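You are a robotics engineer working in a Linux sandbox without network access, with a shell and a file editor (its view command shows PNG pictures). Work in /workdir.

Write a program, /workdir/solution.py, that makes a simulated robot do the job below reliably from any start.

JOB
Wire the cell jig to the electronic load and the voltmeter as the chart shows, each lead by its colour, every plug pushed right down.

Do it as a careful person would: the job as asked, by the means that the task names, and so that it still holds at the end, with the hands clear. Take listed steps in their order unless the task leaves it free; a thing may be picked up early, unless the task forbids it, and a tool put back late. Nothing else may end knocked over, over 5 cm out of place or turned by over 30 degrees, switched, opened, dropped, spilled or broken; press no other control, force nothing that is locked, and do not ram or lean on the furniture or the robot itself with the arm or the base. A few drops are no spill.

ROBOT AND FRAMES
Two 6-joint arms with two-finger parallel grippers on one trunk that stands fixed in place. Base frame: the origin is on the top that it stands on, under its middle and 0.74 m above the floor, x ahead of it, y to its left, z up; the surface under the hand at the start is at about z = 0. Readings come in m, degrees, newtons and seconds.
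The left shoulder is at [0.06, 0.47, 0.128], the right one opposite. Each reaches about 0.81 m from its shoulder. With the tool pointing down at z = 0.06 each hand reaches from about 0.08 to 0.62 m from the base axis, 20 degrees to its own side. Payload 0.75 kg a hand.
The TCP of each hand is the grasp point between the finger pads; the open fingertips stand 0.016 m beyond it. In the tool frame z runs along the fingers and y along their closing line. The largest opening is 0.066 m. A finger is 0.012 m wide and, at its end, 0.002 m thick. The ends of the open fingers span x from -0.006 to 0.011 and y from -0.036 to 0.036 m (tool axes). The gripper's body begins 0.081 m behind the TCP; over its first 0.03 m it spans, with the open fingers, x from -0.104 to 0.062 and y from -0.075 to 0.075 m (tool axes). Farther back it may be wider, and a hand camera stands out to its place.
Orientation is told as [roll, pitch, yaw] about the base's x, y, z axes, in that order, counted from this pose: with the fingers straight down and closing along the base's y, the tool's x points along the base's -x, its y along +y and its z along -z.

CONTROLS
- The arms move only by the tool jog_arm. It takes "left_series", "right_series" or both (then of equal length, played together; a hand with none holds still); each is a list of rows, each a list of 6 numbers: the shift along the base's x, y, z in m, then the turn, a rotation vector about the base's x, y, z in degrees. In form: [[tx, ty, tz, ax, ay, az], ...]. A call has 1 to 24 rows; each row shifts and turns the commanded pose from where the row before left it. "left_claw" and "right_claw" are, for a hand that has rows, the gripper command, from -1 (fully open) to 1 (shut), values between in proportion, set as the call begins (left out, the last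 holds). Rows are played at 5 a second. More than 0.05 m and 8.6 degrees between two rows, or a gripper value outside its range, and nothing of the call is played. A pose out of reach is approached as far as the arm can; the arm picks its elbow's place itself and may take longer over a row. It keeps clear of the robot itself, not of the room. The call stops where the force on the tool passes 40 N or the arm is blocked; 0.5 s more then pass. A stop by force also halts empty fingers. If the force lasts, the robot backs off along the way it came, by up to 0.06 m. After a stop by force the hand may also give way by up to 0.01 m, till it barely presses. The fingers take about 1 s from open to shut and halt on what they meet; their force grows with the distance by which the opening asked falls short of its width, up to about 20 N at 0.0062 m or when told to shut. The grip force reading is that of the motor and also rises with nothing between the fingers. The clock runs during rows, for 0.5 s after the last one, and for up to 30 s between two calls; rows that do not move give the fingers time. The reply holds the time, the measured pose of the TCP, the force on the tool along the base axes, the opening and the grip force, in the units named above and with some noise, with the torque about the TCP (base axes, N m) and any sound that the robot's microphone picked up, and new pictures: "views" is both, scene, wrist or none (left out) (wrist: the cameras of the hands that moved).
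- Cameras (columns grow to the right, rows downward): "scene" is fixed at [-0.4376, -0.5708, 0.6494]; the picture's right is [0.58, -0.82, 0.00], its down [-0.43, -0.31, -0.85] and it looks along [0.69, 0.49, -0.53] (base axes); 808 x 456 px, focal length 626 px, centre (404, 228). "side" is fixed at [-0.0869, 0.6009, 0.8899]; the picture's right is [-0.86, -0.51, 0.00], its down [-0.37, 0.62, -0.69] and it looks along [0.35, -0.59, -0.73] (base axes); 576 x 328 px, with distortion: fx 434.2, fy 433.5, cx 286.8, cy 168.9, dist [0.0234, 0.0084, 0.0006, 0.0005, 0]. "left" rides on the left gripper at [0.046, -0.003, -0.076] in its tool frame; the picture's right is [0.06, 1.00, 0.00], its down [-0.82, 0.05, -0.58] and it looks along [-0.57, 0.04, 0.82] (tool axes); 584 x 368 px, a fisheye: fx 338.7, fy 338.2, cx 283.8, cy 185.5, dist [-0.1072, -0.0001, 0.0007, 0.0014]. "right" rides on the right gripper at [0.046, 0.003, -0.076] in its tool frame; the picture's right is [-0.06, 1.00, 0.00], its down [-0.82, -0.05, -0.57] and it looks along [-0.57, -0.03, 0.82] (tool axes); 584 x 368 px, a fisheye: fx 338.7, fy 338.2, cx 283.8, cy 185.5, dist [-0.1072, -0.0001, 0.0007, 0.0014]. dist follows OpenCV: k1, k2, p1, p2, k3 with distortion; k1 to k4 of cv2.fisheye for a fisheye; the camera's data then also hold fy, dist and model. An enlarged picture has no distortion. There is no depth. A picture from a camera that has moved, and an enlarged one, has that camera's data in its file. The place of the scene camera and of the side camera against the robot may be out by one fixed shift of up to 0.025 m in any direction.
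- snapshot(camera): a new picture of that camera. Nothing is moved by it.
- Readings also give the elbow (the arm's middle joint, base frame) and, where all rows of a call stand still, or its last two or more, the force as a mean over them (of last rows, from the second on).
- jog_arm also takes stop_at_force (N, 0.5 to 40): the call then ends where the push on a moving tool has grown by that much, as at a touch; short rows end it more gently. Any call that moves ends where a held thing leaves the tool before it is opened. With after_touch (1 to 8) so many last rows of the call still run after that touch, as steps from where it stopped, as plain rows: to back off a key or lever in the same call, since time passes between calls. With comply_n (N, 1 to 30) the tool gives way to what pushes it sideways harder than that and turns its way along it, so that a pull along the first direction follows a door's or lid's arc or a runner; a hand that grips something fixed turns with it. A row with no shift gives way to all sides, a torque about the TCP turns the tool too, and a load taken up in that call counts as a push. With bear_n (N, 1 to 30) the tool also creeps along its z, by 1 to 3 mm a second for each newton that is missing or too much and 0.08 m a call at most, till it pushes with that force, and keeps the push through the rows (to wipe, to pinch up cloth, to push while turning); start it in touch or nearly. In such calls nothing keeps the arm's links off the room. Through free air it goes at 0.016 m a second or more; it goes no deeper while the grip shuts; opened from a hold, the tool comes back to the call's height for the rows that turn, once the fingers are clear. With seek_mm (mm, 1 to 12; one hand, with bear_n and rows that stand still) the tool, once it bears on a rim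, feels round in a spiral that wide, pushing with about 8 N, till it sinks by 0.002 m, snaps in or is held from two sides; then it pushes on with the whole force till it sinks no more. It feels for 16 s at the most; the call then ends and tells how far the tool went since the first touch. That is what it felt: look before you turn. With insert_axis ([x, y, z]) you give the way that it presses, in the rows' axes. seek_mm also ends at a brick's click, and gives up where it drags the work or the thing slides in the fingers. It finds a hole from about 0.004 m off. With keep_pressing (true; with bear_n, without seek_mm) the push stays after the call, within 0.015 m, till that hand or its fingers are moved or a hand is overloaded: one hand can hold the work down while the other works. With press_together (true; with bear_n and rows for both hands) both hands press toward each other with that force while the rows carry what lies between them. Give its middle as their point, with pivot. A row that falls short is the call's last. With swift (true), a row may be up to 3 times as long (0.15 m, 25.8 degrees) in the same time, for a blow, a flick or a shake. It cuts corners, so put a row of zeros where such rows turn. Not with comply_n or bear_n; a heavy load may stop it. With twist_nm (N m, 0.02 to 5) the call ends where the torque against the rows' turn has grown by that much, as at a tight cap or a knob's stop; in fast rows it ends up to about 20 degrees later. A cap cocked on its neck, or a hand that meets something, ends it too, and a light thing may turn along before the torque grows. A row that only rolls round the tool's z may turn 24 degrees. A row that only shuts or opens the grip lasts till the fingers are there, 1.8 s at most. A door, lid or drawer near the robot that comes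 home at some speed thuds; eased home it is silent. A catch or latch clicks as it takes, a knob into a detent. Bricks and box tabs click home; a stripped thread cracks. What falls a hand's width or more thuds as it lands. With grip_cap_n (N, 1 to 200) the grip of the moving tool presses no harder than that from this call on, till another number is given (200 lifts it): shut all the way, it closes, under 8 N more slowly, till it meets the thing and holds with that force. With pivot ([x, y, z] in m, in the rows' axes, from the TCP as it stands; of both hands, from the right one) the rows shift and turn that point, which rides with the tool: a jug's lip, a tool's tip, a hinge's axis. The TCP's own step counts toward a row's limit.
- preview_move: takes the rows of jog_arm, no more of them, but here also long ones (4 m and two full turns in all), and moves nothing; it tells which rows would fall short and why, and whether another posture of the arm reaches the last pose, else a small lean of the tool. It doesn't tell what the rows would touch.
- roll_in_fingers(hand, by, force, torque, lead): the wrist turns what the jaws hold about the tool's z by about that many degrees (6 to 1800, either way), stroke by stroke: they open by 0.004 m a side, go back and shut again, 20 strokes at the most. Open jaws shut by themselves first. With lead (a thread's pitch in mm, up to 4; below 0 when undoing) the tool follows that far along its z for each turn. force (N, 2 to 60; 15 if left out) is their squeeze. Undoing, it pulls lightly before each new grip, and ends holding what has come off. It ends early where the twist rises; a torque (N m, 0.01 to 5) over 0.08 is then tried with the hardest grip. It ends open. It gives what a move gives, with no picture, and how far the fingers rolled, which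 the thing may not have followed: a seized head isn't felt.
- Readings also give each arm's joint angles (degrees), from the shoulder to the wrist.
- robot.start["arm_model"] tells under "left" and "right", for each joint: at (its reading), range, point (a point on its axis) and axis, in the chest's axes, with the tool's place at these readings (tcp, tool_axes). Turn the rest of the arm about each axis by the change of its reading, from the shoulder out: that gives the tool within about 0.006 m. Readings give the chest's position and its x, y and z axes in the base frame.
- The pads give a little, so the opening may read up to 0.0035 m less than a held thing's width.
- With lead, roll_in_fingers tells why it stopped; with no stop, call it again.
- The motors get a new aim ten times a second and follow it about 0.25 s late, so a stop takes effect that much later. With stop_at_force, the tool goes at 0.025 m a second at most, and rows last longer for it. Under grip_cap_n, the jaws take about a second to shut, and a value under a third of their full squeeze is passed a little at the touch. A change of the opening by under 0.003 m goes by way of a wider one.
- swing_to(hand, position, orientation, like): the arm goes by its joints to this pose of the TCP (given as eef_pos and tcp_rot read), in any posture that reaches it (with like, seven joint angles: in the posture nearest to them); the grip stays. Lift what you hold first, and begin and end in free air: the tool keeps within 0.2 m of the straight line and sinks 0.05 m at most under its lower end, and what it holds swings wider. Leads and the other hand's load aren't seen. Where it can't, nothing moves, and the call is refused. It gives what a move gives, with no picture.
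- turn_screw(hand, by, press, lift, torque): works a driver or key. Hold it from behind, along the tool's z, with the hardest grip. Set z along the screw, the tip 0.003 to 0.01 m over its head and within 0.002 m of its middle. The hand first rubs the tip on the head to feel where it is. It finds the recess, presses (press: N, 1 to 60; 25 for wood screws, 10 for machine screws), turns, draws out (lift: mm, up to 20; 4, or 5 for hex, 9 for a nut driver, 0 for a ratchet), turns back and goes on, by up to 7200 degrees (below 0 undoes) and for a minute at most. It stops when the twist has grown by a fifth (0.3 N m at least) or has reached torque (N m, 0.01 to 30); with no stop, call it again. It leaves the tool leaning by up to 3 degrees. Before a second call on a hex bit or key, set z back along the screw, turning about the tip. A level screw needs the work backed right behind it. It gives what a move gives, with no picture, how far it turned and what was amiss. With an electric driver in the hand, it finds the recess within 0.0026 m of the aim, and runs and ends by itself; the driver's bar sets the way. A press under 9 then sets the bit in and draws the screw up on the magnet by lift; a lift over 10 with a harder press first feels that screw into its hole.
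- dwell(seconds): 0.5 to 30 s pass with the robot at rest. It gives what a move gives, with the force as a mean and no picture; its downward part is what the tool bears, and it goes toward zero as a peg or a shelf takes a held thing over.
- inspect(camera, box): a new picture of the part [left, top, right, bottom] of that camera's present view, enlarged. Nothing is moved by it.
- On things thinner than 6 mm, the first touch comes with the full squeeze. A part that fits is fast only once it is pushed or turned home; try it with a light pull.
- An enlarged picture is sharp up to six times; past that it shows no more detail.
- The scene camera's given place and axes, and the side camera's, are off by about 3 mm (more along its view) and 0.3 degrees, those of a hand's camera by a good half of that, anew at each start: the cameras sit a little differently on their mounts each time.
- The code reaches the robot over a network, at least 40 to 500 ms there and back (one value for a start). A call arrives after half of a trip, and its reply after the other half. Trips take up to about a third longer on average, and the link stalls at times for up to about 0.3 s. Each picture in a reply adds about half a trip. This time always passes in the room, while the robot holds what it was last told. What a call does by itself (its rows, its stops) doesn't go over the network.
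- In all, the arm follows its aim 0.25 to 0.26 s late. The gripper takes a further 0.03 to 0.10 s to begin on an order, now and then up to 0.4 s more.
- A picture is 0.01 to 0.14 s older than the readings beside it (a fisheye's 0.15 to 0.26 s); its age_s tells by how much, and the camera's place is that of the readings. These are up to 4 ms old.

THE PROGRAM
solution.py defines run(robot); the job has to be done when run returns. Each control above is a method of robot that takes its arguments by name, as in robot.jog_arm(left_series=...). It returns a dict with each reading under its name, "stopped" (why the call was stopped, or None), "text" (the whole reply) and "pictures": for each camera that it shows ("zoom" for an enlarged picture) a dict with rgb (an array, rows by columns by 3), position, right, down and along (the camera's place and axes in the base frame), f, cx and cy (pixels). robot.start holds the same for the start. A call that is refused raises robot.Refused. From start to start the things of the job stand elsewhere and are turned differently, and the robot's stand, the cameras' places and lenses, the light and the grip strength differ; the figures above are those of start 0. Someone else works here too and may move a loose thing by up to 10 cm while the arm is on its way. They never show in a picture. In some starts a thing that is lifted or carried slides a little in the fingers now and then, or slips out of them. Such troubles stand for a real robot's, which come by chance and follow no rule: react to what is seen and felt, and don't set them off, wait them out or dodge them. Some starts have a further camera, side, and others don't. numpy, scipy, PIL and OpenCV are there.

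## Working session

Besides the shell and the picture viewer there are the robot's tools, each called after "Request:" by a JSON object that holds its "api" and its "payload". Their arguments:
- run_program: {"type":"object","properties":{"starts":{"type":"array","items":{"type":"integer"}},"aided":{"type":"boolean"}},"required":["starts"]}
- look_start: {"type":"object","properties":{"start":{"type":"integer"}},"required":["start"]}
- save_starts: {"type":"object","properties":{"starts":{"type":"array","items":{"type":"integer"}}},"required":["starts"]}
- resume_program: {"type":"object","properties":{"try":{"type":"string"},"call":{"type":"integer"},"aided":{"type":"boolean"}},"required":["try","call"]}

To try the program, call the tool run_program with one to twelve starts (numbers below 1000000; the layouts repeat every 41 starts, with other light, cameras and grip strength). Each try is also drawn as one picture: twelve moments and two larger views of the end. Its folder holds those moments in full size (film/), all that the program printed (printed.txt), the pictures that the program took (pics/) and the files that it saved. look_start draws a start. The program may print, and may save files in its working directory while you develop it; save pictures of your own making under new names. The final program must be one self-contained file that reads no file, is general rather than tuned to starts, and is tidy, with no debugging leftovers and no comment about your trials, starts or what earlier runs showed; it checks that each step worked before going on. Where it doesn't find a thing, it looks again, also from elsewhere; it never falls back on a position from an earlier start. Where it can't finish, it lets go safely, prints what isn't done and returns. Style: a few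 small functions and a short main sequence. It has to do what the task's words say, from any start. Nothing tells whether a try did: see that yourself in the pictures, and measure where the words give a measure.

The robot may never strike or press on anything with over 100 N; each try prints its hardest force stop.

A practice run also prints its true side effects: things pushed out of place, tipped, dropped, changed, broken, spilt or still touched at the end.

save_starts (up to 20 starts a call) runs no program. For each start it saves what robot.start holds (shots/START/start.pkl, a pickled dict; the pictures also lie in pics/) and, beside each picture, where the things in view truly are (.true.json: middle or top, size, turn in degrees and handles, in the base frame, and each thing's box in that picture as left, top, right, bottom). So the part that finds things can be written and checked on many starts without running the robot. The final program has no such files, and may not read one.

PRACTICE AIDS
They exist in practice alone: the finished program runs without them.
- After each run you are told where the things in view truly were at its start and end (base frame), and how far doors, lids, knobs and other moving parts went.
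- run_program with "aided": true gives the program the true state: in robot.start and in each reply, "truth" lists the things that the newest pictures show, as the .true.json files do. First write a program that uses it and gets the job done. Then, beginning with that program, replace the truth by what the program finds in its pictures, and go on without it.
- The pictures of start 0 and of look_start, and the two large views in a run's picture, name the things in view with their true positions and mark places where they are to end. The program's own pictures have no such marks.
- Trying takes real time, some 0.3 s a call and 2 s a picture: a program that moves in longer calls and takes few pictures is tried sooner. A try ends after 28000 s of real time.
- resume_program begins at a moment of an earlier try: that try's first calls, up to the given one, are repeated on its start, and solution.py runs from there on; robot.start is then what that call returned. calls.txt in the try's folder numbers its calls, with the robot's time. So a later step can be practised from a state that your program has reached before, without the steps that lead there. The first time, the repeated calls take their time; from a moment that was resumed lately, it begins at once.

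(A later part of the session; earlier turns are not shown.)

View /workdir/runs/047_start10252/film.png

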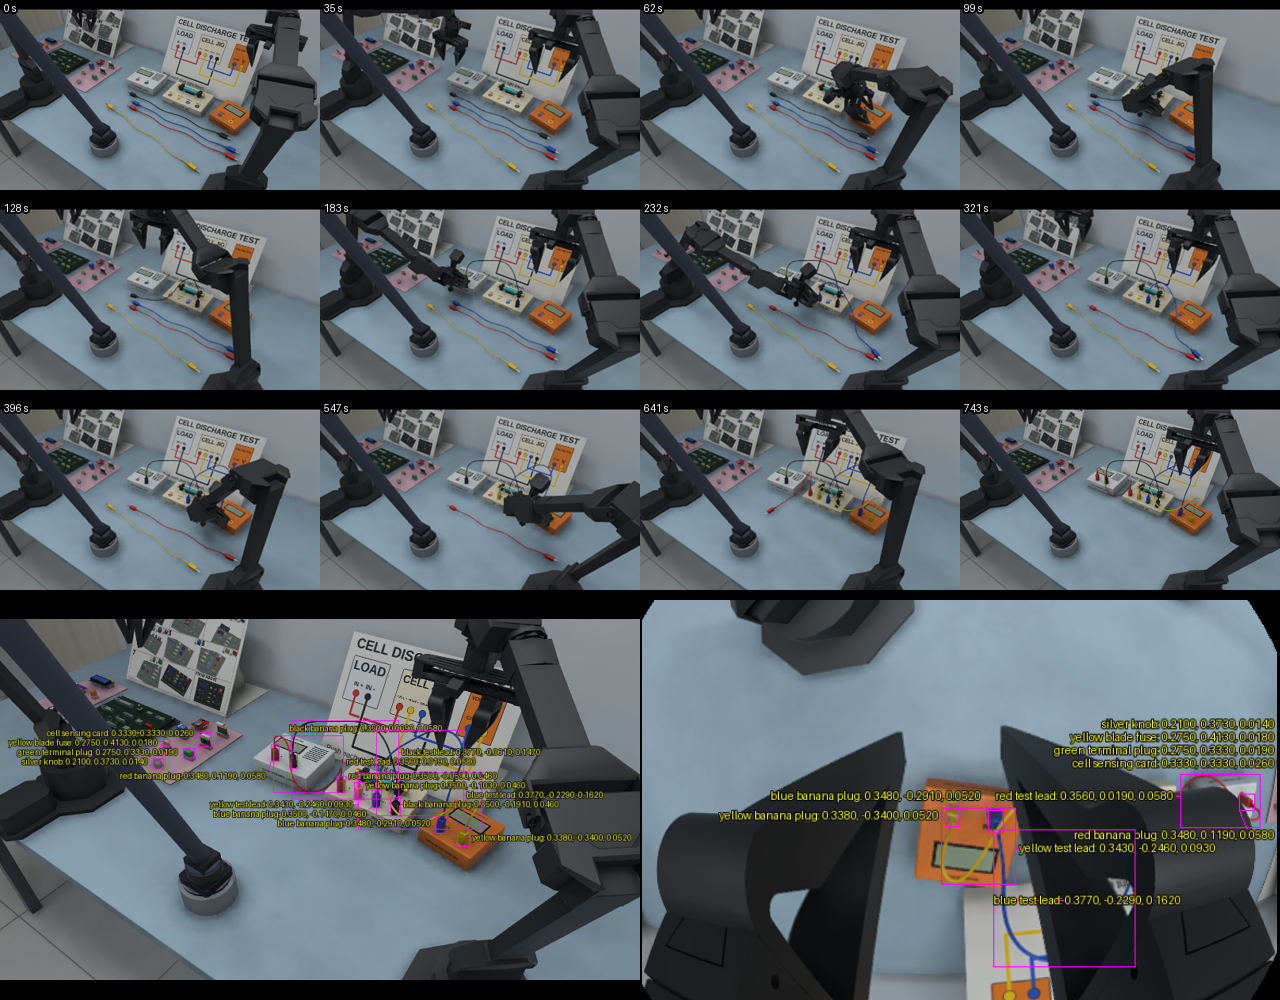

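```bash
cd /workdir && sed -n 1,420p solution.py
```

```text
"""Wire the cell jig to the electronic load and the voltmeter with four banana leads.

A lying plug is taken with the hand leaning back, so that a quarter turn stands it upright.
The hand camera then measures plug and socket ring together and steers the pin into the hole.
"""
import itertools
from collections import Counter
from contextlib import suppress
from dataclasses import dataclass
from typing import NamedTuple

import cv2
import numpy as np
from scipy import ndimage
from scipy.spatial.transform import Rotation

UP = np.array([0.0, 0.0, 1.0])
TOOL_DOWN = np.diag([-1.0, 1.0, -1.0])


# ---------------------------------------------------------------- geometry

def unit(v):
    return v / np.linalg.norm(v, axis=-1, keepdims=True)


def about(axis, degrees):
    """Rotation matrix about the x, y or z axis."""
    i, j = {"x": (1, 2), "y": (2, 0), "z": (0, 1)}[axis]
    c, s = np.cos(np.radians(degrees)), np.sin(np.radians(degrees))
    m = np.eye(3)
    m[i, i], m[i, j], m[j, i], m[j, j] = c, -s, s, c
    return m


def turn_between(a, b):
    """Rotation vector in degrees that takes the axes a to the axes b."""
    return Rotation.from_matrix(b @ a.T).as_rotvec(degrees=True)


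def swing(a, b):
    """The smallest rotation that takes the direction a to the direction b."""
    return Rotation.align_vectors([b], [a])[0].as_matrix()


def heading(v):
    return np.degrees(np.arctan2(v[1], v[0]))


def tool_axes(azimuth, pitch):
    """Fingers toward the azimuth, `pitch` degrees below level: 90 is down, more leans back."""
    return about("z", azimuth) @ about("y", pitch - 90) @ TOOL_DOWN


@dataclass
class Pose:
    p: np.ndarray
    R: np.ndarray

    def __matmul__(self, other):
        return Pose(self.p + self.R @ other.p, self.R @ other.R)

    def inverse(self):
        return Pose(-self.p @ self.R, self.R.T)

    def shifted(self, shift):
        return Pose(self.p + shift, self.R)

    def to_base(self, points):
        return self.p + np.asarray(points) @ self.R.T

    def to_local(self, points):
        return (np.asarray(points) - self.p) @ self.R


def level(place, azimuth=0):
    return Pose(np.array(place, float), about("z", azimuth))


class Block(NamedTuple):
    """A box with these half sizes, widened all round its z axis by `rounding`."""
    pose: Pose
    half: list
    rounding: float = 0

    def distance(self, points):
        beyond = np.abs(self.pose.to_local(points)) - self.half
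        across = signed_length(beyond[..., 0], beyond[..., 1]) - self.rounding
        return signed_length(across, beyond[..., 2])


def signed_length(a, b):
    """The distance from a corner whose two faces are a and b away; below 0 inside it."""
    return np.hypot(np.maximum(a, 0), np.maximum(b, 0)) + np.minimum(np.maximum(a, b), 0)


class Setback(Exception):
    """A step did not work out."""


# ---------------------------------------------------------------- arms

UPPER_ARM, UPPER_ARM_LEAN, FOREARM, HAND = 0.3059, 11.23, 0.3, 0.1997
LONGEST_SPAN = UPPER_ARM + FOREARM - 0.002
WRIST_TO_TOOL = about("y", 90)
JOINT_LIMITS = np.array([[-172, -100, 32, -172, 0, -173], [172, 68, 160, 172, 123, 173]])
JOINT_COMFORT = np.array([[12, 12, 22, 30, 40, 45], [12, 12, 12, 30, 10, 45]])  # degrees best kept from the limits
FULL_OPENING = 0.066
STIFFNESS = 2000  # N/m with which a slanting tool follows its aim


class Arm:
    """One arm: its readings, the pose it was last told (`aim`) and its moves."""

    def __init__(self, robot, name):
        self.robot, self.name = robot, name
        self.side = 1 if name == "left" else -1
        self.shoulder = np.add(robot.start["chest position"], robot.start["arm_model"][name]["point"][1])
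        self.foot = Block(level(self.shoulder * [1, 1, 0]), [0, 0, 0.083], 0.13)
        self.read(robot.start)
        self.aim, self.windup = self.pose, np.zeros(6)
        self.mount = View(robot.start["pictures"][name]).eye.inverse() @ self.pose

    def read(self, reply):
        turn = Rotation.from_euler("xyz", reply[self.name + "_tcp_rot"], degrees=True)
        self.pose = Pose(np.array(reply[self.name + "_eef_pos"]), turn.as_matrix() @ TOOL_DOWN)
        self.joints = np.delete(reply[self.name + "_joint angles"], 2)
        self.joints[[0, 3, 5]] *= -self.side
        self.width = reply[self.name + "_width"]
        self.force = np.array(reply[self.name + "_force"])
        self.heard = str(reply.get("heard", ""))

    def elbow_at(self, q):
        return self.shoulder + about("z", q[0]) @ about("y", q[1] + UPPER_ARM_LEAN) @ UP * UPPER_ARM

    def pose_at(self, q):
        forearm = about("z", q[0]) @ about("y", q[1] + q[2] - 90)
        axes = forearm @ about("x", q[3]) @ about("y", q[4]) @ about("x", q[5]) @ WRIST_TO_TOOL
        return Pose(self.elbow_at(q) + FOREARM * forearm[:, 0] + HAND * axes[:, 2], axes)

    def to_wrist(self, pose):
        return pose.p - HAND * pose.R[:, 2] - self.shoulder

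    def drawn_in(self, pose):
        """The nearest pose that leaves the elbow bent: a straight arm locks."""
        wrist = self.to_wrist(pose)
        return pose.shifted(min(0, LONGEST_SPAN - np.linalg.norm(wrist)) * unit(wrist))

    def angles(self, pose):
        """Joint angles for a pose of the TCP, whether within the joints' ranges or not."""
        wrist = self.to_wrist(pose)
        span = np.linalg.norm(wrist)
        rise = np.degrees(np.arcsin(wrist[2] / span))
        upper, fore = (np.degrees(np.arccos(np.clip((span ** 2 + a ** 2 - b ** 2) / (2 * span * a), -1, 1)))
                       for a, b in ((UPPER_ARM, FOREARM), (FOREARM, UPPER_ARM)))
        waist, shoulder = heading(wrist), 90 - rise - upper - UPPER_ARM_LEAN
        rest = (about("z", waist) @ about("y", fore - rise)).T @ pose.R @ WRIST_TO_TOOL.T
        hand = (np.arctan2(rest[1, 0], -rest[2, 0]), np.arccos(np.clip(rest[0, 0], -1, 1)),
                np.arctan2(rest[0, 1], rest[0, 2]))
        return np.r_[waist, shoulder, fore - rise + 90 - shoulder, np.degrees(hand)]

    def margins(self, pose):
        """Degrees left to the joints' limits; with any below 0 the pose is out of reach."""
        return (self.angles(pose) - JOINT_LIMITS) * [[1], [-1]]

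    def stiction(self):
        """Degrees by which friction lets each joint trail its aim; the shoulder's grow with the reach."""
        reach = np.linalg.norm((self.pose.to_base(-0.15 * UP) - self.shoulder)[:2])
        return np.array([0.06, 0.15 + 1.3 * reach, 0.25, 0, 0, 0])

    def stiffness(self):
        """N/m with which a tool that points down follows its aim: most near the shoulder."""
        return max(STIFFNESS, 300 / np.sum((self.pose.p - self.shoulder)[:2] ** 2))

    def call(self, control, **arguments):
        try:
            reply = control(**arguments)
        except self.robot.Refused as refusal:
            raise Setback(f"the {self.name} arm refused a move") from refusal
        self.read(reply)
        return reply

    def play(self, poses, opening=None):
        """Lead the aim through the poses. After a stop, or a row that falls short, the aim is where the tool is."""
        claw = {} if opening is None else {self.name + "_claw": 1 - 2 * opening / FULL_OPENING}
        for first in range(0, len(poses), 24):
            legs = list(itertools.pairwise([self.aim, *map(self.drawn_in, poses[first:first + 24])]))
            rows = [np.r_[b.p - a.p, turn_between(a.R, b.R)].tolist() for a, b in legs]
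            reply = self.call(self.robot.jog_arm, **{self.name + "_series": rows}, **claw)
            for a, b in legs:
                self.windup = (self.windup + self.angles(b) - self.angles(a)).clip(-self.stiction(), self.stiction())
                self.aim = b
            if reply["stopped"] or "short" in reply["text"]:
                missed, self.aim = np.linalg.norm(poses[-1].p - self.pose.p), self.pose
                if reply["stopped"] or missed > 0.022:
                    raise Setback(f"the {self.name} arm did not get where it was sent")
                return

    def line(self, start, goal, step):
        """Poses along a straight line. A wide turn goes the way that the joints can follow."""
        turn = turn_between(start.R, goal.R)
        q0, q1 = self.angles(start), self.angles(goal)
        for count in itertools.count(1 + int(np.linalg.norm(goal.p - start.p) / step)):
            poses = [Pose(start.p + t * (goal.p - start.p),
                          self.pose_at(q0 + t * (q1 - q0)).R if np.linalg.norm(turn) > 25 or abs(q1 - q0).max() > 150
                          else Rotation.from_rotvec(t * turn, degrees=True).as_matrix() @ start.R)
                     for t in np.arange(1, count + 1) / count]
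            if all(np.linalg.norm(turn_between(a.R, b.R)) < 8.4 for a, b in zip([start] + poses, poses)):
                return poses

    def move(self, *goals, step=0.04, opening=None):
        legs = zip((self.aim,) + goals, goals)
        self.play([pose for a, b in legs for pose in self.line(a, b, step)] + [goals[-1]], opening)

    def steer(self, goal, step=0.015, opening=None):
        """A short, exact move: it allows for the present sag and for the friction of joints that turn back."""
        if np.linalg.norm(self.to_wrist(goal)) > LONGEST_SPAN + 0.02:
            raise Setback(f"the {self.name} arm does not reach so far")
        aim = Pose(goal.p + self.aim.p - self.pose.p, goal.R @ self.pose.R.T @ self.aim.R)
        windup = self.stiction() * np.tanh((self.angles(goal) - self.angles(self.pose)) / 0.1)
        if self.margins(aim).min() > -5:
            aim = self.pose_at(self.angles(aim) + windup - self.windup)
        self.move(aim, step=step, opening=opening)

    def unwind(self):
        """Where the wrist has flipped over, swing it back to the posture that the plans assume."""
        q = self.angles(self.pose)
        if abs(q - self.joints).max() > 90:
            q[[0, 3, 5]] *= -self.side
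            orientation = Rotation.from_matrix(self.pose.R @ TOOL_DOWN).as_euler("xyz", degrees=True)
            with suppress(Setback):
                self.call(self.robot.swing_to, hand=self.name, position=self.pose.p.tolist(),
                          orientation=orientation.tolist(), like=np.insert(q, 2, 0).tolist())
                self.aim = self.pose

    def grip(self, opening):
        self.play([self.aim], opening)

    def seek(self, direction, force):
        """Bear down in that direction, feel round for a hole and push into it."""
        self.call(self.robot.jog_arm, **{self.name + "_series": [[0] * 6] * 2},
                  bear_n=force, seek_mm=5, insert_axis=direction.tolist())
        self.aim, self.windup = self.pose, np.zeros(6)

    def look(self, box):
        """An enlarged picture from the hand camera. The arm creeps at rest, so its pose is taken anew."""
        view = View(self.robot.inspect(camera=self.name, box=list(box))["pictures"]["zoom"])
        self.pose = view.eye @ self.mount
        return view


# ---------------------------------------------------------------- sight

# Plug frame: origin in the middle of the body, x toward the pin, z up when it lies on the bench.
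BODY, ROUNDING = np.array([0.030, 0.0139, 0.0139]), 0.0024
TIP, TIP_RADIUS, PIN_RADIUS = 0.032, 0.0016, 0.002
BOOT_END, BOOT_RADII = 0.0253, (0.0045, 0.003)
GRAZING = 0.3  # a face seen at a smaller sine than this mirrors its surroundings
RING_RADIUS = 0.0096


class View:
    """A picture without distortion, and the pose of the camera that took it."""

    def __init__(self, picture):
        self.rgb = picture["rgb"].astype(np.float32)
        self.f, self.centre = picture["f"], np.array([picture["cx"], picture["cy"]]) - 0.5
        axes = Rotation.from_matrix(np.transpose([picture[k] for k in ("right", "down", "along")]))
        self.eye = Pose(np.array(picture["position"]), axes.as_matrix())

    def pixel(self, points):
        local = self.eye.to_local(points)
        return local[..., :2] / np.maximum(local[..., 2:], 1e-3) * self.f + self.centre

    def holds(self, pixels):
        return np.all((pixels > 2) & (pixels < np.array(self.rgb.shape[1::-1]) - 3), axis=-1)

    def onto(self, point, height):
        """Where the line of sight through the point meets that height."""
        ray = point - self.eye.p
        return self.eye.p + ray * (height - self.eye.p[2]) / ray[2]

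    def sample(self, pixels):
        columns, rows = np.moveaxis(pixels.astype(np.float32), -1, 0)
        return cv2.remap(self.rgb, columns, rows, cv2.INTER_CUBIC, borderMode=cv2.BORDER_REPLICATE).clip(0)


def tone(rgb, colour):
    """Grows with the likeness to a lead's colour; its differences hardly depend on the light."""
    r, g, b = np.moveaxis(np.log(rgb + 8), -1, 0)
    if colour == "red":
        return r - g - 0.5 * np.maximum(g - b, 0)
    if colour == "yellow":
        return g - b - 2 * np.maximum(r - g - 0.2, 0)
    if colour == "blue":
        return b - (r + g) / 2
    return 0.6 * np.min([r, g, b], axis=0) - 1.6 * np.max([r, g, b], axis=0)


def has_colour(view, points, colour):
    """Whether the points are of that colour outright: by contrast alone, blue and black pass for each other."""
    rgb = view.sample(view.pixel(points)[None])
    hues = {hue: np.percentile(tone(rgb, hue), 70) for hue in ("red", "yellow", "blue")}
    return hues[colour] > 0.2 if colour in hues else max(hues.values()) < 0.35


def circle(radius, count):
    angles = np.linspace(0, 2 * np.pi, count, endpoint=False)
    return radius * np.c_[np.cos(angles), np.sin(angles), np.zeros(count)]


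class RingShape:
    """The coloured ring round a socket.

    A shape has its colour at the points `inside`, of which `hidden` may be covered, and not at those `outside`.
    """
    name = "ring"
    inside, outside = circle(0.007, 12), circle(0.0135, 12)
    headings, heights, attitudes = [0], (0, 0.012, -0.012, 0.024, -0.024), [np.eye(3)]
    slack, gloom, hidden = (20, 20, 20, 4, 4, 1), 0, 3

    @staticmethod
    def outline(eye):
        """Points of the outline as seen from the eye, their outward normals, and which are bare metal."""
        points = circle(RING_RADIUS, 90)
        return points, unit(np.cross(np.cross(UP, points), eye - points)), np.zeros(90, bool)


class PlugShape:
    """A banana plug: pin, rounded body and tapered boot."""
    name = "plug"
    inside = np.array([(x, y, 0) for x in (-11, -4, 4, 11) for y in (-4, 4)]
                      + [(x, 0, 0) for x in (-18, -20, -22, -24)]) / 1000
    outside = np.array([(x, side * y, 0) for x, y in ((-25, 9), (-11, 12), (0, 12), (11, 12), (20, 3), (23, 2))
                        for side in (-1, 1)]) / 1000
    headings, heights = range(0, 360, 10), [0]
    attitudes = [np.eye(3), about("x", 30), about("x", -30), about("y", 22), about("y", 45)]
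    slack, gloom, hidden = (20, 20, 20, 5, 5, 30), 0, 0

    @staticmethod
    def body_outline(eye):
        corners = np.array(list(itertools.product((-1, 1), repeat=3))) * (BODY / 2 - ROUNDING)
        facing = eye * (np.abs(eye) - BODY / 2 > GRAZING * np.linalg.norm(eye))
        seen = (corners - facing) @ swing(UP, -facing)
        starts = corners[cv2.convexHull((seen[:, :2] / seen[:, 2:]).astype(np.float32), returnPoints=False)[:, 0]]
        ends = np.roll(starts, -1, axis=0)
        normals = unit(np.cross(starts - eye, ends - eye))
        normals *= np.sign(normals @ eye)[:, None]
        for a, b, normal, following in zip(starts, ends, normals, np.roll(normals, -1, axis=0)):
            for t in middles(np.linalg.norm(np.cross(b - a, unit(eye))) ** 0.5 * 110):
                yield a + t * (b - a) + ROUNDING * normal, normal
            for t in middles(3 * np.linalg.norm(following - normal)):
                between = unit(normal + t * (following - normal))
                yield b + ROUNDING * between, between

    @classmethod
    def outline(cls, eye):
        axis, near = np.array([1.0, 0, 0]), unit(eye * [0, 1, 1])
        side = np.cross(axis, near)
        marks = [(point, normal, False) for point, normal in cls.body_outline(eye)
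                 if abs(point @ side) > 1.1 * (PIN_RADIUS if normal[0] > 0 else BOOT_RADII[0])]
        for out in (-side, side):
            a, b = out * BOOT_RADII[0] - axis * BODY[0] / 2, out * BOOT_RADII[1] - axis * BOOT_END
            normal = unit(np.cross(a - eye, b - eye))
            marks += [(a + t * (b - a), normal * np.sign(normal @ out), False) for t in np.linspace(0.3, 0.85, 5)]
            for angle in (0.9, 1.0, 1.1):
                rim = BOOT_RADII[1] * (np.sin(angle) * out + np.cos(angle) * np.sign(eye[0] + BOOT_END) * near)
                marks.append((rim - axis * BOOT_END, unit(np.cross(side, eye - rim + axis * BOOT_END)), False))
            marks += [(axis * x + out * PIN_RADIUS, out, True) for x in np.linspace(0.021, 0.029, 5)]
        ball = axis * (TIP - TIP_RADIUS)
        for angle in np.linspace(-0.8, 0.8, 9):
            normal = np.cos(angle) * unit(np.cross(side, ball - eye)) + np.sin(angle) * side
            marks.append((ball + TIP_RADIUS * normal, normal, True))
        return map(np.array, zip(*marks))


class HeldShape(PlugShape):
    """A plug in the hand: an edge against something dark is likely a finger's."""
    gloom = 0.4


def middles(count):
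    """The middles of so many equal parts of 0..1."""
    return (np.arange(int(count)) + 0.5) / max(int(count), 1)


def match(view, shape, colour, plane, span):
    """Poses in a plane, up to `span` from its origin, where the picture has the shape's colour pattern."""
    cell = 0.0015
    steps = np.arange(-span - 0.03, span + 0.03, cell)
    grid = plane.to_base(np.stack(np.meshgrid(steps, steps, [0], indexing="ij"), axis=-1)[:, :, 0])
    pixels = view.pixel(grid)
    tones = cv2.GaussianBlur(tone(view.sample(pixels), colour), (0, 0), 0.6)
    usable = view.holds(pixels) & (np.linalg.norm(grid - plane.p, axis=-1) < span)
    relief = cv2.morphologyEx(tones, cv2.MORPH_TOPHAT, np.ones((17, 17), np.uint8))
    cells = np.argwhere(usable & (cv2.blur(relief, (9, 9)) > 0.1))
    scores = np.zeros(tones.shape + (len(shape.headings),))
    for k, angle in enumerate(shape.headings):
        inside, outside = (
            np.sort(ndimage.map_coordinates(tones, (cells[:, None] + points[:, :2] / cell).T, order=1), axis=0)
            for points in (shape.inside @ about("z", -angle), shape.outside @ about("z", -angle)))
        scores[cells[:, 0], cells[:, 1], k] = inside[shape.hidden:][:4].mean(axis=0) - outside[-4:].mean(axis=0)
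    best, turns = scores.max(axis=2), np.take(shape.headings, scores.argmax(axis=2))
    peaks = np.argwhere((best > 0.12) & (best == ndimage.maximum_filter(best, 17)))
    return [(Pose(grid[i, j], plane.R @ about("z", turns[i, j])), best[i, j]) for i, j in peaks]


def edge_offsets(view, points, normals, metal, colour, reach, gloom):
    """How far outside each outline point the picture has edges (three each, 1 m for none); and pixels per metre."""
    pixels, across = view.pixel(points), (normals @ view.eye.R)[:, :2]
    scale = view.f / (view.eye.to_local(points)[:, 2] * np.linalg.norm(across, axis=1))
    across = unit(across)[:, None]
    half = int(2 * np.clip(reach * np.median(scale), 2.5, 60))
    steps = np.arange(-half - 6, half + 7) / 2
    line = pixels[:, None] + steps[:, None] * across
    profile = np.mean([view.sample(line + k * across[..., ::-1] * [-1, 1]) for k in (-1, 0, 1)], axis=0)
    tones, steps = tone(profile, colour), steps[6:-6]
    drop = np.where(metal[:, None], 0.4, tones[:, :-12] - tones[:, 12:]).clip(0, 0.4)
    slope = np.linalg.norm(ndimage.gaussian_filter1d(profile, 2, axis=1, order=1), axis=2)
    before, here, after = slope[:, 5:-7], slope[:, 6:-6], slope[:, 7:-5]
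```

```bash
cd /workdir && cat src/z_dev.py | head -150; cat dev/brief.sh; cat dev/part.sh; cat dev/pc.py; cat dev/sheet.py
```

```text
import json as _json, time as _time
np.set_printoptions(precision=1, suppress=True, linewidth=250)
_LOG = {}
_STATE = dict(setbacks=0, calls=0, t=0.0, truth=[])
def _file(name):
    if name not in _LOG: _LOG[name] = open(name, "w")
    return _LOG[name]
def note(*a, level=1):
    s = " ".join(str(x) for x in a); _STATE["setbacks"] += s.startswith("SETBACK")
    print("%4d %6.1f %s" % (_STATE["calls"], _STATE["t"], s), file=_file("log2.txt"), flush=True)
    if level == 1: print("%4d %6.1f %s" % (_STATE["calls"], _STATE["t"], s), file=_file("log.txt"), flush=True)
def mm(v): return "[" + " ".join("%.1f" % (1000 * x) for x in np.ravel(v)) + "]"
def angles(pose): return "ypr[%.0f %.1f %.1f]" % tuple(Rotation.from_matrix(pose.R).as_euler("ZYX", degrees=True))
def note_move(arm, r, n):
    _STATE["arm"] = arm
    odd = r["stopped"] or r.get("heard") or abs(arm.angles(arm.pose) - arm.joints).max() > 20 or "short" in r["text"]
    note("    mv", arm.name[0], n, mm(arm.pose.p), "trail", mm(arm.pose.p - arm.aim.p), "F", arm.force, "w %.1f" % (1000 * arm.width), "q", arm.joints.round().astype(int), *(["!!", r["stopped"], r.get("heard"), [l for l in r["text"].split("\n") if "short" in l]] if odd else []), level=1 if odd else 2)
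    print(_json.dumps(dict(n=_STATE["calls"], arm=arm.name, aim=arm.angles(arm.aim).tolist(), q=arm.angles(arm.pose).tolist(), F=arm.force.tolist(), M=r[arm.name + "_moment"])), file=_file("moves.jsonl"), flush=True)
def note_look(arm): pass
def note_fit(view, shape, pose, contrast, agreement):
    print(_json.dumps(dict(n=_STATE["calls"], eye=view.eye.p.tolist(), shape=shape.__name__, p=pose.p.tolist(), R=pose.R.tolist(), c=float(contrast), q=float(agreement))), file=_file("fits.jsonl"), flush=True)
def true_plug(colour, near):
    T = [t for t in _STATE["truth"] if t["name"] == colour + " banana plug"]
    if not T: return ""
    t = min(T, key=lambda t: np.linalg.norm(np.subtract(t["centre"], near)))
    return "TRUE %s tilt %s" % (t["centre"], t.get("tilt"))
def true_lead(colour): return [(t["centre"], t["top_z"]) for t in _STATE["truth"] if t["name"] == colour + " test lead"]
class _Spy:
    def __init__(s, robot): s._r = robot; s.start = robot.start; s.Refused = robot.Refused
    def __getattr__(s, name):
        def call(**k):
            r = getattr(s._r, name)(**k); _STATE["calls"] += 1; _STATE["t"] = r.get("t", _STATE["t"])
            if r.get("truth"): _STATE["truth"] = r["truth"]
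            return r
        return call
_run = run
def run(robot):
    t0 = _time.time()
    try: _run(_Spy(robot))
    finally: note("END wall %.0f cpu %.0f" % (_time.time() - t0, _time.process_time()))
class suppress(suppress):
    def __exit__(s, t, e, tb):
        if t and tb.tb_frame.f_code.co_name != "drift": note("  retry: suppressed", e)
        return super().__exit__(t, e, tb)
for d in /workdir/runs/$1_start*; do echo "== $(basename $d)"; grep -E "${2:-SETBACK|END|!! stop|short|DONE|retry|seek|lay down|touched}" $d/log.txt | sed 's/  */ /g; s/^ //; s/ (the readings.*//; s/the \([a-z]*\) socket of the/\1/; s/stopped in row . ([a-z]* hand): //; s/; the commanded pose is now the measured one//; s/it sank and bears again, or is held from two sides/sank/; s/the [a-z]* tool went since the first touch: //' | cut -d' ' -f1,3- | cut -c1-${3:-200}; done
awk -v a=$2 -v b=$3 '$1>=a && $1<=b' /workdir/runs/$1/log${4:-}.txt | sed 's/  */ /g; s/\[ /[/g; s/^ //' | cut -d' ' -f1,3- | cut -c1-${5:-190}
# picture number -> call number and time
import sys, glob, os
run=sys.argv[1]
calls=[l.split() for l in open(f'runs/{run}/calls.txt')]
ins=[c for c in calls if c[-1]=='inspect']
fs=sorted(int(os.path.basename(f).split('_')[0]) for f in glob.glob(f'runs/{run}/pics/*_zoom.png'))
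a,b=int(sys.argv[2]),int(sys.argv[3])
print(' '.join(f'p{f}=c{c[0]}@{c[1]}' for f,c in zip(fs,ins) if a<=f<=b))
import sys, os, glob, json
from PIL import Image, ImageDraw
run,a,b=sys.argv[1],int(sys.argv[2]),int(sys.argv[3])
S=int(sys.argv[4]) if len(sys.argv)>4 else 300
fs=[f for f in sorted(glob.glob(f'runs/{run}/pics/*_zoom.png')) if a<=int(os.path.basename(f).split('_')[0])<=b]
cols=1500//S; rows=(len(fs)+cols-1)//cols
im=Image.new('RGB',(S*cols,S*rows))
for i,f in enumerate(fs):
    x=Image.open(f).convert('RGB'); x.thumbnail((S,S))
    ImageDraw.Draw(x).text((4,4),os.path.basename(f).split('_')[0],fill=(255,0,255))
    im.paste(x,((i%cols)*S,(i//cols)*S))
im.save('dev/out/sheet.png'); print(len(fs))
```

```bash
cd /workdir && sed -n 420,880p solution.py
```

```text
    before, here, after = slope[:, 5:-7], slope[:, 6:-6], slope[:, 7:-5]
    edge = (here >= before) & (here > after) & (drop > 0.15) & (here > 0.6 + 1.4 * metal[:, None])
    score = edge * here * drop / (profile.mean(axis=2)[:, 6:-6] + 20) * view.holds(pixels)[:, None]
    i, j = np.arange(len(points))[:, None], np.argsort(-score, axis=1)[:, :3]
    offsets = steps[j] + 0.25 * (before - after)[i, j] / np.minimum((before - 2 * here + after)[i, j], -1e-6)
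    score, behind = score[i, j], profile[i, j + 12].max(axis=2)
    found = (score > 0.25 * score[:, :1]) & (behind > gloom * (np.percentile(behind[:, 0], 80) + 30))
    return np.where(found, offsets / scale[:, None], 1), np.median(scale)


def fit(view, shape, colour, guess, slack):
    """Lay the shape's outline on the picture's edges; gives its pose and the share of it that agrees.

    `slack` is how far it may shift along its axes (mm) and turn about them (degrees).
    Each round lets many scattered steps settle on their nearest edges and takes the best.
    """
    pose, spread = guess, np.r_[np.divide(slack[:3], 1000), np.radians(slack[3:])]
    prior, scatter = np.diag(spread ** -2), np.random.default_rng(0).normal(size=(40, 6))
    for reach in np.minimum([5, 3, 1.5, 0.7, 0.3], max(slack[:2])) / 1000:
        points, normals, metal = shape.outline(pose.to_local(view.eye.p))
        offsets, scale = edge_offsets(view, pose.to_base(points), normals @ pose.R.T, metal, colour, reach, shape.gloom)
        noise, slopes = max(reach / 6, 0.5 / scale, 0.00008), np.c_[normals, np.cross(points, normals)]
        back = np.r_[pose.to_local(guess.p), np.radians(turn_between(pose.R, guess.R)) @ pose.R]
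        steps = scatter @ np.linalg.inv(np.linalg.cholesky(slopes.T @ slopes / len(points) / (reach / 4) ** 2 + prior))
        for width in noise * np.array([3, 2, 1.5, 1.5, 1.5]):
            moved = steps @ slopes.T
            gaps = offsets - moved[..., None]
            gaps = np.take_along_axis(gaps, np.abs(gaps).argmin(axis=2, keepdims=True), axis=2)
            weighted = (slopes * (width / 2 / (width ** 2 + gaps ** 2)) ** 2).swapaxes(1, 2)
            pull = weighted @ (moved[..., None] + gaps) + prior @ back[:, None]
            steps = np.linalg.solve(weighted @ slopes + prior, pull)[..., 0]
        agreement = np.mean(1 / (1 + (gaps / noise) ** 2), axis=(1, 2))
        best = np.argmax(agreement - 0.01 * np.sum(((steps - back) / spread) ** 2, axis=1))
        pose = pose @ Pose(steps[best, :3], Rotation.from_rotvec(steps[best, 3:]).as_matrix())
    return pose, agreement[best]


def best_fit(view, shape, colour, guesses, slack):
    """The best fit from any of the guesses. In its rarer attitudes the shape has to fit clearly better."""
    best, bar = (guesses[0], 0), 0
    for (rarity, attitude), guess in itertools.product(enumerate(shape.attitudes), guesses):
        if bar < 0.75 - 0.03 * rarity:
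            pose, agreement = fit(view, shape, colour, Pose(guess.p, guess.R @ attitude), slack)
            if agreement - 0.025 * rarity > bar and has_colour(view, pose.to_base(shape.inside), colour):
                best, bar = (pose, agreement), agreement - 0.025 * rarity
    return best


def sightings(view, shape, colour, plane, span):
    """All that may be things of that shape and colour near a plane, as (pose, agreement)."""
    for guess, contrast in match(view, shape, colour, plane, span):
        if contrast > 0.25:
            yield best_fit(view, shape, colour, [guess], shape.slack)


def track(view, shape, colour, last, span, least, slack=None):
    """The present pose of a thing that was at `last`, give or take `span`."""
    guesses = [last]
    for height in (height for height in shape.heights if abs(height) < span):
        matches = match(view, shape, colour, last.shifted(height * UP), np.sqrt(span ** 2 - height ** 2))
        guesses += [guess for guess, _ in sorted(matches, key=lambda item: -item[1])[:4]]
    guesses += [last.shifted(view.eye.R @ step) for step in circle(0.007, 8 if span else 0)]
    pose, agreement = best_fit(view, shape, colour, guesses, slack or shape.slack)
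    if agreement < least:
        raise Setback(f"lost sight of the {colour} {shape.name}")
    return pose


def trace_cable(view, colour, start):
    """Poses along a cable, as far as it shows but for short gaps. It is followed from the start against its x axis."""
    bends = np.arange(-39, 40, 3)
    strips = np.array([[(-x, y, 0) for x in np.linspace(0.003, 0.03, 10)] for y in (-0.001, 0.001, -0.006, 0.006)])
    strips = np.array([strips.reshape(-1, 3) @ about("z", bend).T for bend in bends])
    course, seen = [start], 1
    while len(course) < min(45, seen + 5) and view.holds(view.pixel(course[-1].p)):
        tones = tone(view.sample(view.pixel(course[-1].to_base(strips))), colour).reshape(len(bends), 4, -1)
        contrast = (tones[:, :2].mean(axis=1) - tones[:, 2:].max(axis=1)).clip(0)
        best = np.argmax((np.sqrt(contrast).mean(axis=1) + 0.01) * np.cos(np.radians(bends)))
        shown = np.sum(contrast[best] > 0.12)
        course.append(course[-1] @ level([0, 0, 0], bends[best] * (shown > 1)) @ level([-0.008, 0, 0]))
        if shown > 5:
            seen = len(course)
    return course[1:seen]


def is_crossed(view, colour, cable):
    """Whether something lies across a traced cable: its colour fails somewhere along the way."""
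    band = np.array([[(x, y, 0) for y in np.linspace(-0.009, 0.009, 19)] for x in (0.006, 0.004, 0.002, 0)])
    tones = tone(view.sample(view.pixel(np.concatenate([pose.to_base(band) for pose in cable]))), colour)
    amounts = (tones[:, 4:-4] - np.median(tones[:, [0, -1]])).clip(0).sum(axis=1)
    return np.any(amounts[:-12] < 0.35 * np.median(amounts))


# ---------------------------------------------------------------- the bench

# The chart joins the two sockets that are ringed in the same colour.
COLOURS = ("black", "blue", "red", "yellow")
# Name, height, width, distance between the sockets, and their colours from left to right.
BOXES = (("load", 0.046, 0.15, 0.05, ("red", "black")),
         ("jig", 0.034, 0.19, 0.044, ("red", "yellow", "blue", "black")),
         ("voltmeter", 0.04, 0.12, 0.05, ("blue", "yellow")))
BOX_DEPTH, FRONT_TO_SOCKETS = 0.128, 0.024
LYING = BODY[2] / 2
WIDE, NEAR, HELD = (100, 0, 468, 368), (150, 0, 420, 270), (160, 0, 400, 240)  # parts of a hand camera's view


@dataclass(eq=False)
class Box:
    """Its pose is that of the middle of its row of sockets."""
    name: str
    height: float
    width: float
    spacing: float
    colours: tuple
    pose: Pose = None
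    doubtful: bool = False  # it may have been moved since it was measured

    @property
    def block(self):
        foot = self.pose @ level([BOX_DEPTH / 2 - FRONT_TO_SOCKETS, 0, -self.height])
        return Block(foot, [BOX_DEPTH / 2, self.width / 2, self.height])


@dataclass(eq=False)
class Socket:
    box: Box
    colour: str
    plugged: bool = False
    home: bool = False
    jams: int = 0

    @property
    def offset(self):
        index = self.box.colours.index(self.colour)
        return np.array([0, ((len(self.box.colours) - 1) / 2 - index) * self.box.spacing, 0])

    @property
    def place(self):
        return self.box.pose.to_base(self.offset)

    def __str__(self):
        return f"the {self.colour} socket of the {self.box.name}"


@dataclass
class LooseEnd(Pose):
    """A lying plug, with poses along its cable and how clearly it was seen."""
    cable: list
    clarity: float


class Bench:
    """The arms, and what is known of the things they work on."""

    def __init__(self, robot):
        self.arms = [Arm(robot, "left"), Arm(robot, "right")]
        self.boxes = [Box(*entry) for entry in BOXES]
        self.jig = self.boxes[1]
        self.sockets = [Socket(box, colour) for box in self.boxes for colour in box.colours]
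        self.loose = {colour: [] for colour in COLOURS}
        self.fumbles = []  # arm and style of the grips that have failed in a row
        self.misses = Counter()  # ways to a socket by which an insertion has failed

    def free(self, colour):
        return [socket for socket in self.sockets if socket.colour == colour and not socket.plugged]

    def is_partner(self, socket, place):
        """Whether a ring at that place is not this socket's, but that of the other one of its colour."""
        return any(np.linalg.norm((other.place - place)[:2]) < 0.065 for other in self.sockets
                   if other.colour == socket.colour and other is not socket and other.box.pose)

    def anchors(self, colour):
        return [socket.place for socket in self.sockets if socket.colour == colour and socket.plugged]

    def obstacles(self):
        """The robot's trunk and shoulders, the boxes, the chart and the plugs that stand in sockets."""
        blocks = [Block(level([0, 0, 0]), [0, 0, 0.13], 0.05),
                  Block(Pose(0.125 * UP, about("y", -18)), [0, 0, 0.5], 0.03)]
        for arm in self.arms:
            blocks += [arm.foot, Block(arm.foot.pose, [0, 0, 0.18], 0.07)]
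        blocks += [box.block for box in self.boxes]
        blocks += [Block(self.jig.pose @ level([0.24, 0, 0]), [0.1, 1, 0.24])]
        return blocks + [Block(level(socket.place), [0, 0, 0.056], 0.009) for socket in self.sockets if socket.plugged]


def above(arm, pose, height=0.0):
    """The pose raised by that height. Where the arm cannot lean back so far up there, it leans less."""
    options = [Pose(pose.p + height * UP, pose.R @ about("y", -less)) for less in range(0, 41, 4)]
    return next((option for option in options if arm.margins(option).min() > 3),
                max(options, key=lambda option: arm.margins(option).min()))


def lookout(arm, x, y):
    """A pose from which the hand camera has a wide view of the bench round that place."""
    place = [np.clip(x + 0.03, 0.1, 0.3), arm.side * np.clip(arm.side * y, 0.08, 0.33), 0.34]
    return above(arm, Pose(np.array(place), tool_axes(0, 106)))


def rise(arm, height=0.17):
    if arm.aim.p[2] < height - 0.01:
        arm.move(above(arm, arm.aim, height - arm.aim.p[2]))


def park(arm):
    """Rise clear of the leads and go to the arm's own side."""
    home = lookout(arm, 0.17, arm.side)
    if np.linalg.norm(arm.aim.p - home.p) > 0.02:
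        rise(arm)
        arm.move(home)


def bring(bench, arm, *goals, opening=None):
    """Send one arm somewhere, with the other one out of its way."""
    for other in bench.arms:
        if other is not arm:
            park(other)
    arm.move(*goals, opening=opening)


def overviews(bench, likely):
    """Pictures of the bench from above, from all over. Places on the list `likely`, which may grow, come first."""
    others = [(x, y) for x in (0.17, 0.27, 0.07) for y in (0.16, -0.16, -0.04, 0.04, 0.3, -0.3)]
    while others:
        x, y = (likely or others).pop(0)[:2]
        arm = bench.arms[int(y < 0)]
        rise(arm)
        bring(bench, arm, lookout(arm, x, y), opening=FULL_OPENING)
        arm.unwind()
        yield arm.look(WIDE)


def locate_boxes(bench, view, boxes):
    """Place the boxes by the pattern of their free rings, or a known box by one ring; gives those placed."""
    plane = level([0.35, view.eye.p[1], 0.04])
    rings = {colour: [ring.p for ring, agreement in sightings(view, RingShape, colour, plane, 0.22)
                      if agreement > 0.8 and abs(ring.p[2] - plane.p[2]) < 0.05] for colour in COLOURS}
    placed = []
    for box in boxes:
        seen = [(socket, view.onto(place, box.height)) for socket in bench.sockets
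                if socket.box is box and not socket.plugged for place in rings[socket.colour]]
        pairs = [((left.offset - right.offset)[1], heading(a - b) - 90, left, a)
                 for (left, a), (right, b) in itertools.combinations(seen, 2) if left is not right
                 and abs(np.linalg.norm(a - b) / (left.offset - right.offset)[1] - 1) < 0.15
                 and abs(heading(a - b) - 90) < 35]
        if pairs:
            _, turn, socket, place = max(pairs, key=lambda pair: pair[0])
            box.pose = level(place, turn) @ level(-socket.offset)
            placed.append(box)
        elif box.pose and (shifts := [place - socket.place for socket, place in seen
                                      if not bench.is_partner(socket, place)
                                      and np.linalg.norm(place - socket.place) < 0.14]):
            box.pose = box.pose.shifted(min(shifts, key=np.linalg.norm))
            placed.append(box)
    return placed


def find_boxes(bench, boxes):
    """Find the boxes from above, then measure each from nearby."""
    missing = list(boxes)
    for view in overviews(bench, [box.pose.p - [0.1, 0, 0] for box in boxes if box.pose]):
        placed = locate_boxes(bench, view, missing)
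        missing = [box for box in missing if box not in placed]
        if not missing:
            break
    else:
        raise Setback(f"the {missing[0].name} is nowhere to be seen")
    for box in reversed(boxes):
        arm = bench.arms[int(box.pose.p[1] < 0)]
        bring(bench, arm, above(arm, Pose(box.pose.p - [0.05, 0, 0], tool_axes(0, 95)), 0.15))
        locate_boxes(bench, arm.look(WIDE), [box])


def check_boxes(bench):
    """Measure anew the boxes whose places are in doubt and that still have a free ring to go by."""
    boxes = []
    for socket in bench.sockets:
        if socket.box.doubtful and not socket.plugged:
            socket.box.doubtful = False
            boxes.append(socket.box)
    if boxes:
        find_boxes(bench, boxes)


def drift(bench, view, place):
    """How far off the boxes appear in this picture, going by a free ring near the place."""
    for socket in sorted(bench.sockets, key=lambda socket: np.linalg.norm(socket.place - place)):
        if not socket.plugged and np.linalg.norm(socket.place - place) < 0.12:
            with suppress(Setback):
                return track(view, RingShape, socket.colour, level(socket.place), 0.05, least=0.7).p - socket.place
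    return np.zeros(3)


def loose_ends(bench, view, colour):
    """The plugs of one colour that show in an overview and are not in a socket.

    Other parts resemble a plug, so what is seen on a box, or without a cable, has to be much clearer.
    """
    for plug, agreement in sightings(view, PlugShape, colour, level([0.22, view.eye.p[1], LYING]), 0.3):
        seated = any(np.linalg.norm(view.onto(plug.p, socket.place[2] + 0.015) - socket.place) < 0.035
                     for socket in bench.sockets if socket.plugged and socket.colour == colour)
        support = max(box.height * (box.block.distance(view.onto(plug.p, box.height)) < 0.001) for box in bench.boxes)
        plug = level(view.onto(plug.p, support + LYING), heading(plug.R[:, 0]))
        cable = trace_cable(view, colour, plug @ level([-BOOT_END, 0, 0]))
        clarity = agreement - 0.19 * (support > 0 or len(cable) < 4)
        if not seated and clarity > 0.46:
            yield LooseEnd(plug.p, plug.R, cable or [plug @ level([-0.035, 0, 0])], clarity)


def distinct(ends):
    """One of each group of sightings that lie close together, the clearest first."""
    ends = sorted(ends, key=lambda end: -end.clarity)
    return [end for i, end in enumerate(ends) if all(np.linalg.norm(end.p - other.p) > 0.07 for other in ends[:i])]


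def find_plugs(bench, colour):
    """Look for the loose plugs of one lead, longer where they are unclear, and note the others that come into view."""
    seen, likely = {each: [] for each in COLOURS}, [plug.p for plug in bench.loose[colour]]
    for count, view in enumerate(overviews(bench, likely)):
        before = len(seen[colour])
        for each in filter(bench.free, COLOURS):
            seen[each] = distinct([*seen[each], *loose_ends(bench, view, each)])
        if sum(end.clarity > 0.58 - 0.02 * count for end in seen[colour]) >= len(bench.free(colour)):
            break
        if before < len(seen[colour]) < len(bench.free(colour)) and not likely:
            likely.append(seen[colour][0].to_base([-0.42, 0, 0]))
    for each, plugs in seen.items():
        unseen = [old for old in bench.loose[each] if all(np.linalg.norm(old.p - new.p) > 0.12 for new in plugs)]
        bench.loose[each] = (plugs + (unseen if each != colour else []))[:len(bench.free(each))]
    return sorted(bench.loose[colour], key=lambda plug: -plug.p[1])


# ---------------------------------------------------------------- planning

FINGERTIP = 0.016
# Balls (x, y, z, radius in the tool frame) that cover the nearly shut fingers, and the rest of the hand.
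FINGER_BALLS = [(0, side * y, z, radius) for side in (-1, 1) for y, z, radius in
                ((0.016, 0.01, 0.005), (0.021, -0.015, 0.009), (0.026, -0.04, 0.013), (0.03, -0.065, 0.017))]
HAND_BALLS = ([(0, y, -0.096, 0.02) for y in np.linspace(-0.057, 0.057, 5)]
              + [(0.046, 0, -0.088, 0.018), (-0.05, 0, -0.11, 0.025), (-0.082, 0, -0.112, 0.03),
                 (0, 0, -0.14, 0.04), (0, 0, -0.2, 0.04)])
BALLS = np.array(FINGER_BALLS + HAND_BALLS)
DETOUR = 4  # the cost of laying a plug down to grip it anew
TOWING_LENGTH = 0.35


class Style(NamedTuple):
    """A way to grip a lying plug, told by the angles of the hand."""
    pitch: int = 126
    yaw: int = 0
    roll: int = 0

    @property
    def makeshift(self):
        """Such a grip cannot stand the plug up, only bring it to a better place."""
        return self.pitch < 110

    @property
    def cost(self):
        lean = {126: 0, 121: 0.3, 116: 0.9, 100: DETOUR + 0.5, 85: DETOUR + 0.8}[self.pitch]
        return lean + (((self.yaw + 90) % 180 - 90) / 20) ** 2 + (self.roll / 14) ** 2

    def pose(self, height=0.0):
        """The pose of the TCP in the frame of the plug, with so far left to go down."""
        slant = about("z", self.yaw) @ about("x", self.roll)
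        axes = slant @ tool_axes(180, self.pitch)
        return Pose(height * slant[:, 2] - 0.002 * UP - FINGERTIP * axes[:, 2], axes)


STYLES = sorted((style for style in itertools.starmap(Style, itertools.product(
    (126, 121, 116, 100, 85), [*range(-24, 25, 8), *range(156, 205, 8)], range(-21, 22, 7)))
    if style.makeshift or style.yaw < 90), key=lambda style: style.cost)


def upright(ring, azimuth, height, back=0.0):
    """A plug that stands with its tip so high over a ring, for a hand that points toward the azimuth."""
    axes = swing(UP, ring.R[:, 2]) @ about("z", azimuth + 180) @ about("y", 90)
    return Pose(ring.p + axes @ [-TIP - height, 0, back], axes)


def strain(obstacles, arm, pose):
    """The cost of a pose: it grows near joint limits and near obstacles."""
    margins = arm.margins(pose)
    if margins.min() < 0:
        return np.inf
    centres = pose.to_base(BALLS[:, :3])
    centres = np.r_[centres, np.linspace(centres[-1], arm.elbow_at(arm.angles(pose)), 6)[1:]]
    radii = np.r_[BALLS[:, 3], [0.035] * 5]
    if np.any(arm.foot.distance(centres) < radii):
        return np.inf
    gaps = np.array([(centres[:, 2] - radii)[len(FINGER_BALLS):].min()]
                    + [min(block.distance(centres) - radii) for block in obstacles])
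    return 3 * np.sum((1 - margins / JOINT_COMFORT).clip(0) ** 2) + np.sum(((0.018 - gaps).clip(0) / 0.01) ** 2)


def best_grip(bench, arm, plug):
    """The cheapest grip on a lying plug, as (cost, style)."""
    obstacles, best = bench.obstacles(), (np.inf, None)
    for style in itertools.takewhile(lambda style: style.cost < best[0], STYLES):
        cost = style.cost + sum((tried == style) + 1.5 * (tried.makeshift == style.makeshift)
                                for hand, tried in bench.fumbles if tried and hand is arm)
        if cost < best[0]:
            pose, over = plug @ style.pose(), plug @ style.pose(0.045)
            if arm.margins(over).min() > 0 and abs(arm.angles(over) - arm.angles(pose)).max() < 60:
                best = min(best, (cost + strain(obstacles, arm, pose), style), key=lambda option: option[0])
    return best


def best_hold(bench, arm, plug, cable, styles=(Style(85), Style(100), Style(85, 180), Style(100, 180))):
    """Where and how to take a cable so as to move its plug, as (place, style)."""
    def cost(option):
        place, style = option
        return (sum(strain(obstacles, arm, place @ style.pose(height)) for height in (0, 0.07))
                + ((np.linalg.norm(place.p - plug.p) - 0.08) / 0.05) ** 2)
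    obstacles = bench.obstacles()
    return min(itertools.product(cable, styles), key=cost)


def best_approach(bench, arm, socket, grip):
    """The cheapest way for the hand to point at a socket, as (cost, azimuth)."""
    def cost(azimuth):
        poses = [upright(level(socket.place), azimuth, *stage) @ grip for stage in ((-0.017, 0), (0.04, 0.08))]
        room = min(np.linalg.norm(arm.to_wrist(pose)[:2]) for pose in poses)
        stretch = sum(np.linalg.norm(poses[1].p - place) for place in bench.anchors(socket.colour))
        return (sum(strain(obstacles, arm, pose) for pose in poses) + (max(0, 0.19 - room) / 0.04) ** 2
                + (max(0, stretch - 0.32) / 0.03) ** 2 + (azimuth / 70) ** 2
                + bench.misses[arm, socket, round(azimuth / 30)])
    obstacles = bench.obstacles()
    return min((cost(azimuth), azimuth) for azimuth in range(-110, 111, 5))


def best_arm(bench, plug, socket):
    """The arm that takes the plug to the socket most easily, as (cost, arm)."""
    options = []
    for arm in bench.arms:
        cost, style = best_grip(bench, arm, plug)
        if style and not style.makeshift:
            cost += min(best_approach(bench, arm, socket, Style(style.pitch).pose())[0], DETOUR)
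        options.append((min(cost, 20 + np.linalg.norm(plug.p - arm.shoulder)), arm))
    return min(options, key=lambda option: option[0])


def towed(plug, socket):
    """Where a plug will lie once the other end of its lead has been carried to the socket."""
    away = (plug.p - socket.place) * [1, 1, 0]
    slack = TOWING_LENGTH - np.linalg.norm(away)
    return plug if slack > 0 else level(plug.p + slack * unit(away), heading(away))


def next_job(bench, colour):
    """Which end of the lead to do now, as (arm, plug, socket). An awkward end should not wait to be nudged."""
    plugs, sockets = find_plugs(bench, colour), bench.free(colour)
    if not plugs:
        raise Setback(f"no loose {colour} plug is to be seen")
    if len(plugs) < len(sockets):
        sockets = [sockets[int(plugs[0].R[1, 0] < 0)]]
    ends, options = list(zip(plugs, sockets)), []
    for (plug, socket), (other_plug, other_socket) in zip(ends, reversed(ends)):
        cost, arm = best_arm(bench, plug, socket)
        if other_socket is not socket:
            later = towed(other_plug, socket)
            cost += (1.3 if later is other_plug else 0.7) * min(best_arm(bench, later, other_socket)[0], 10)
```

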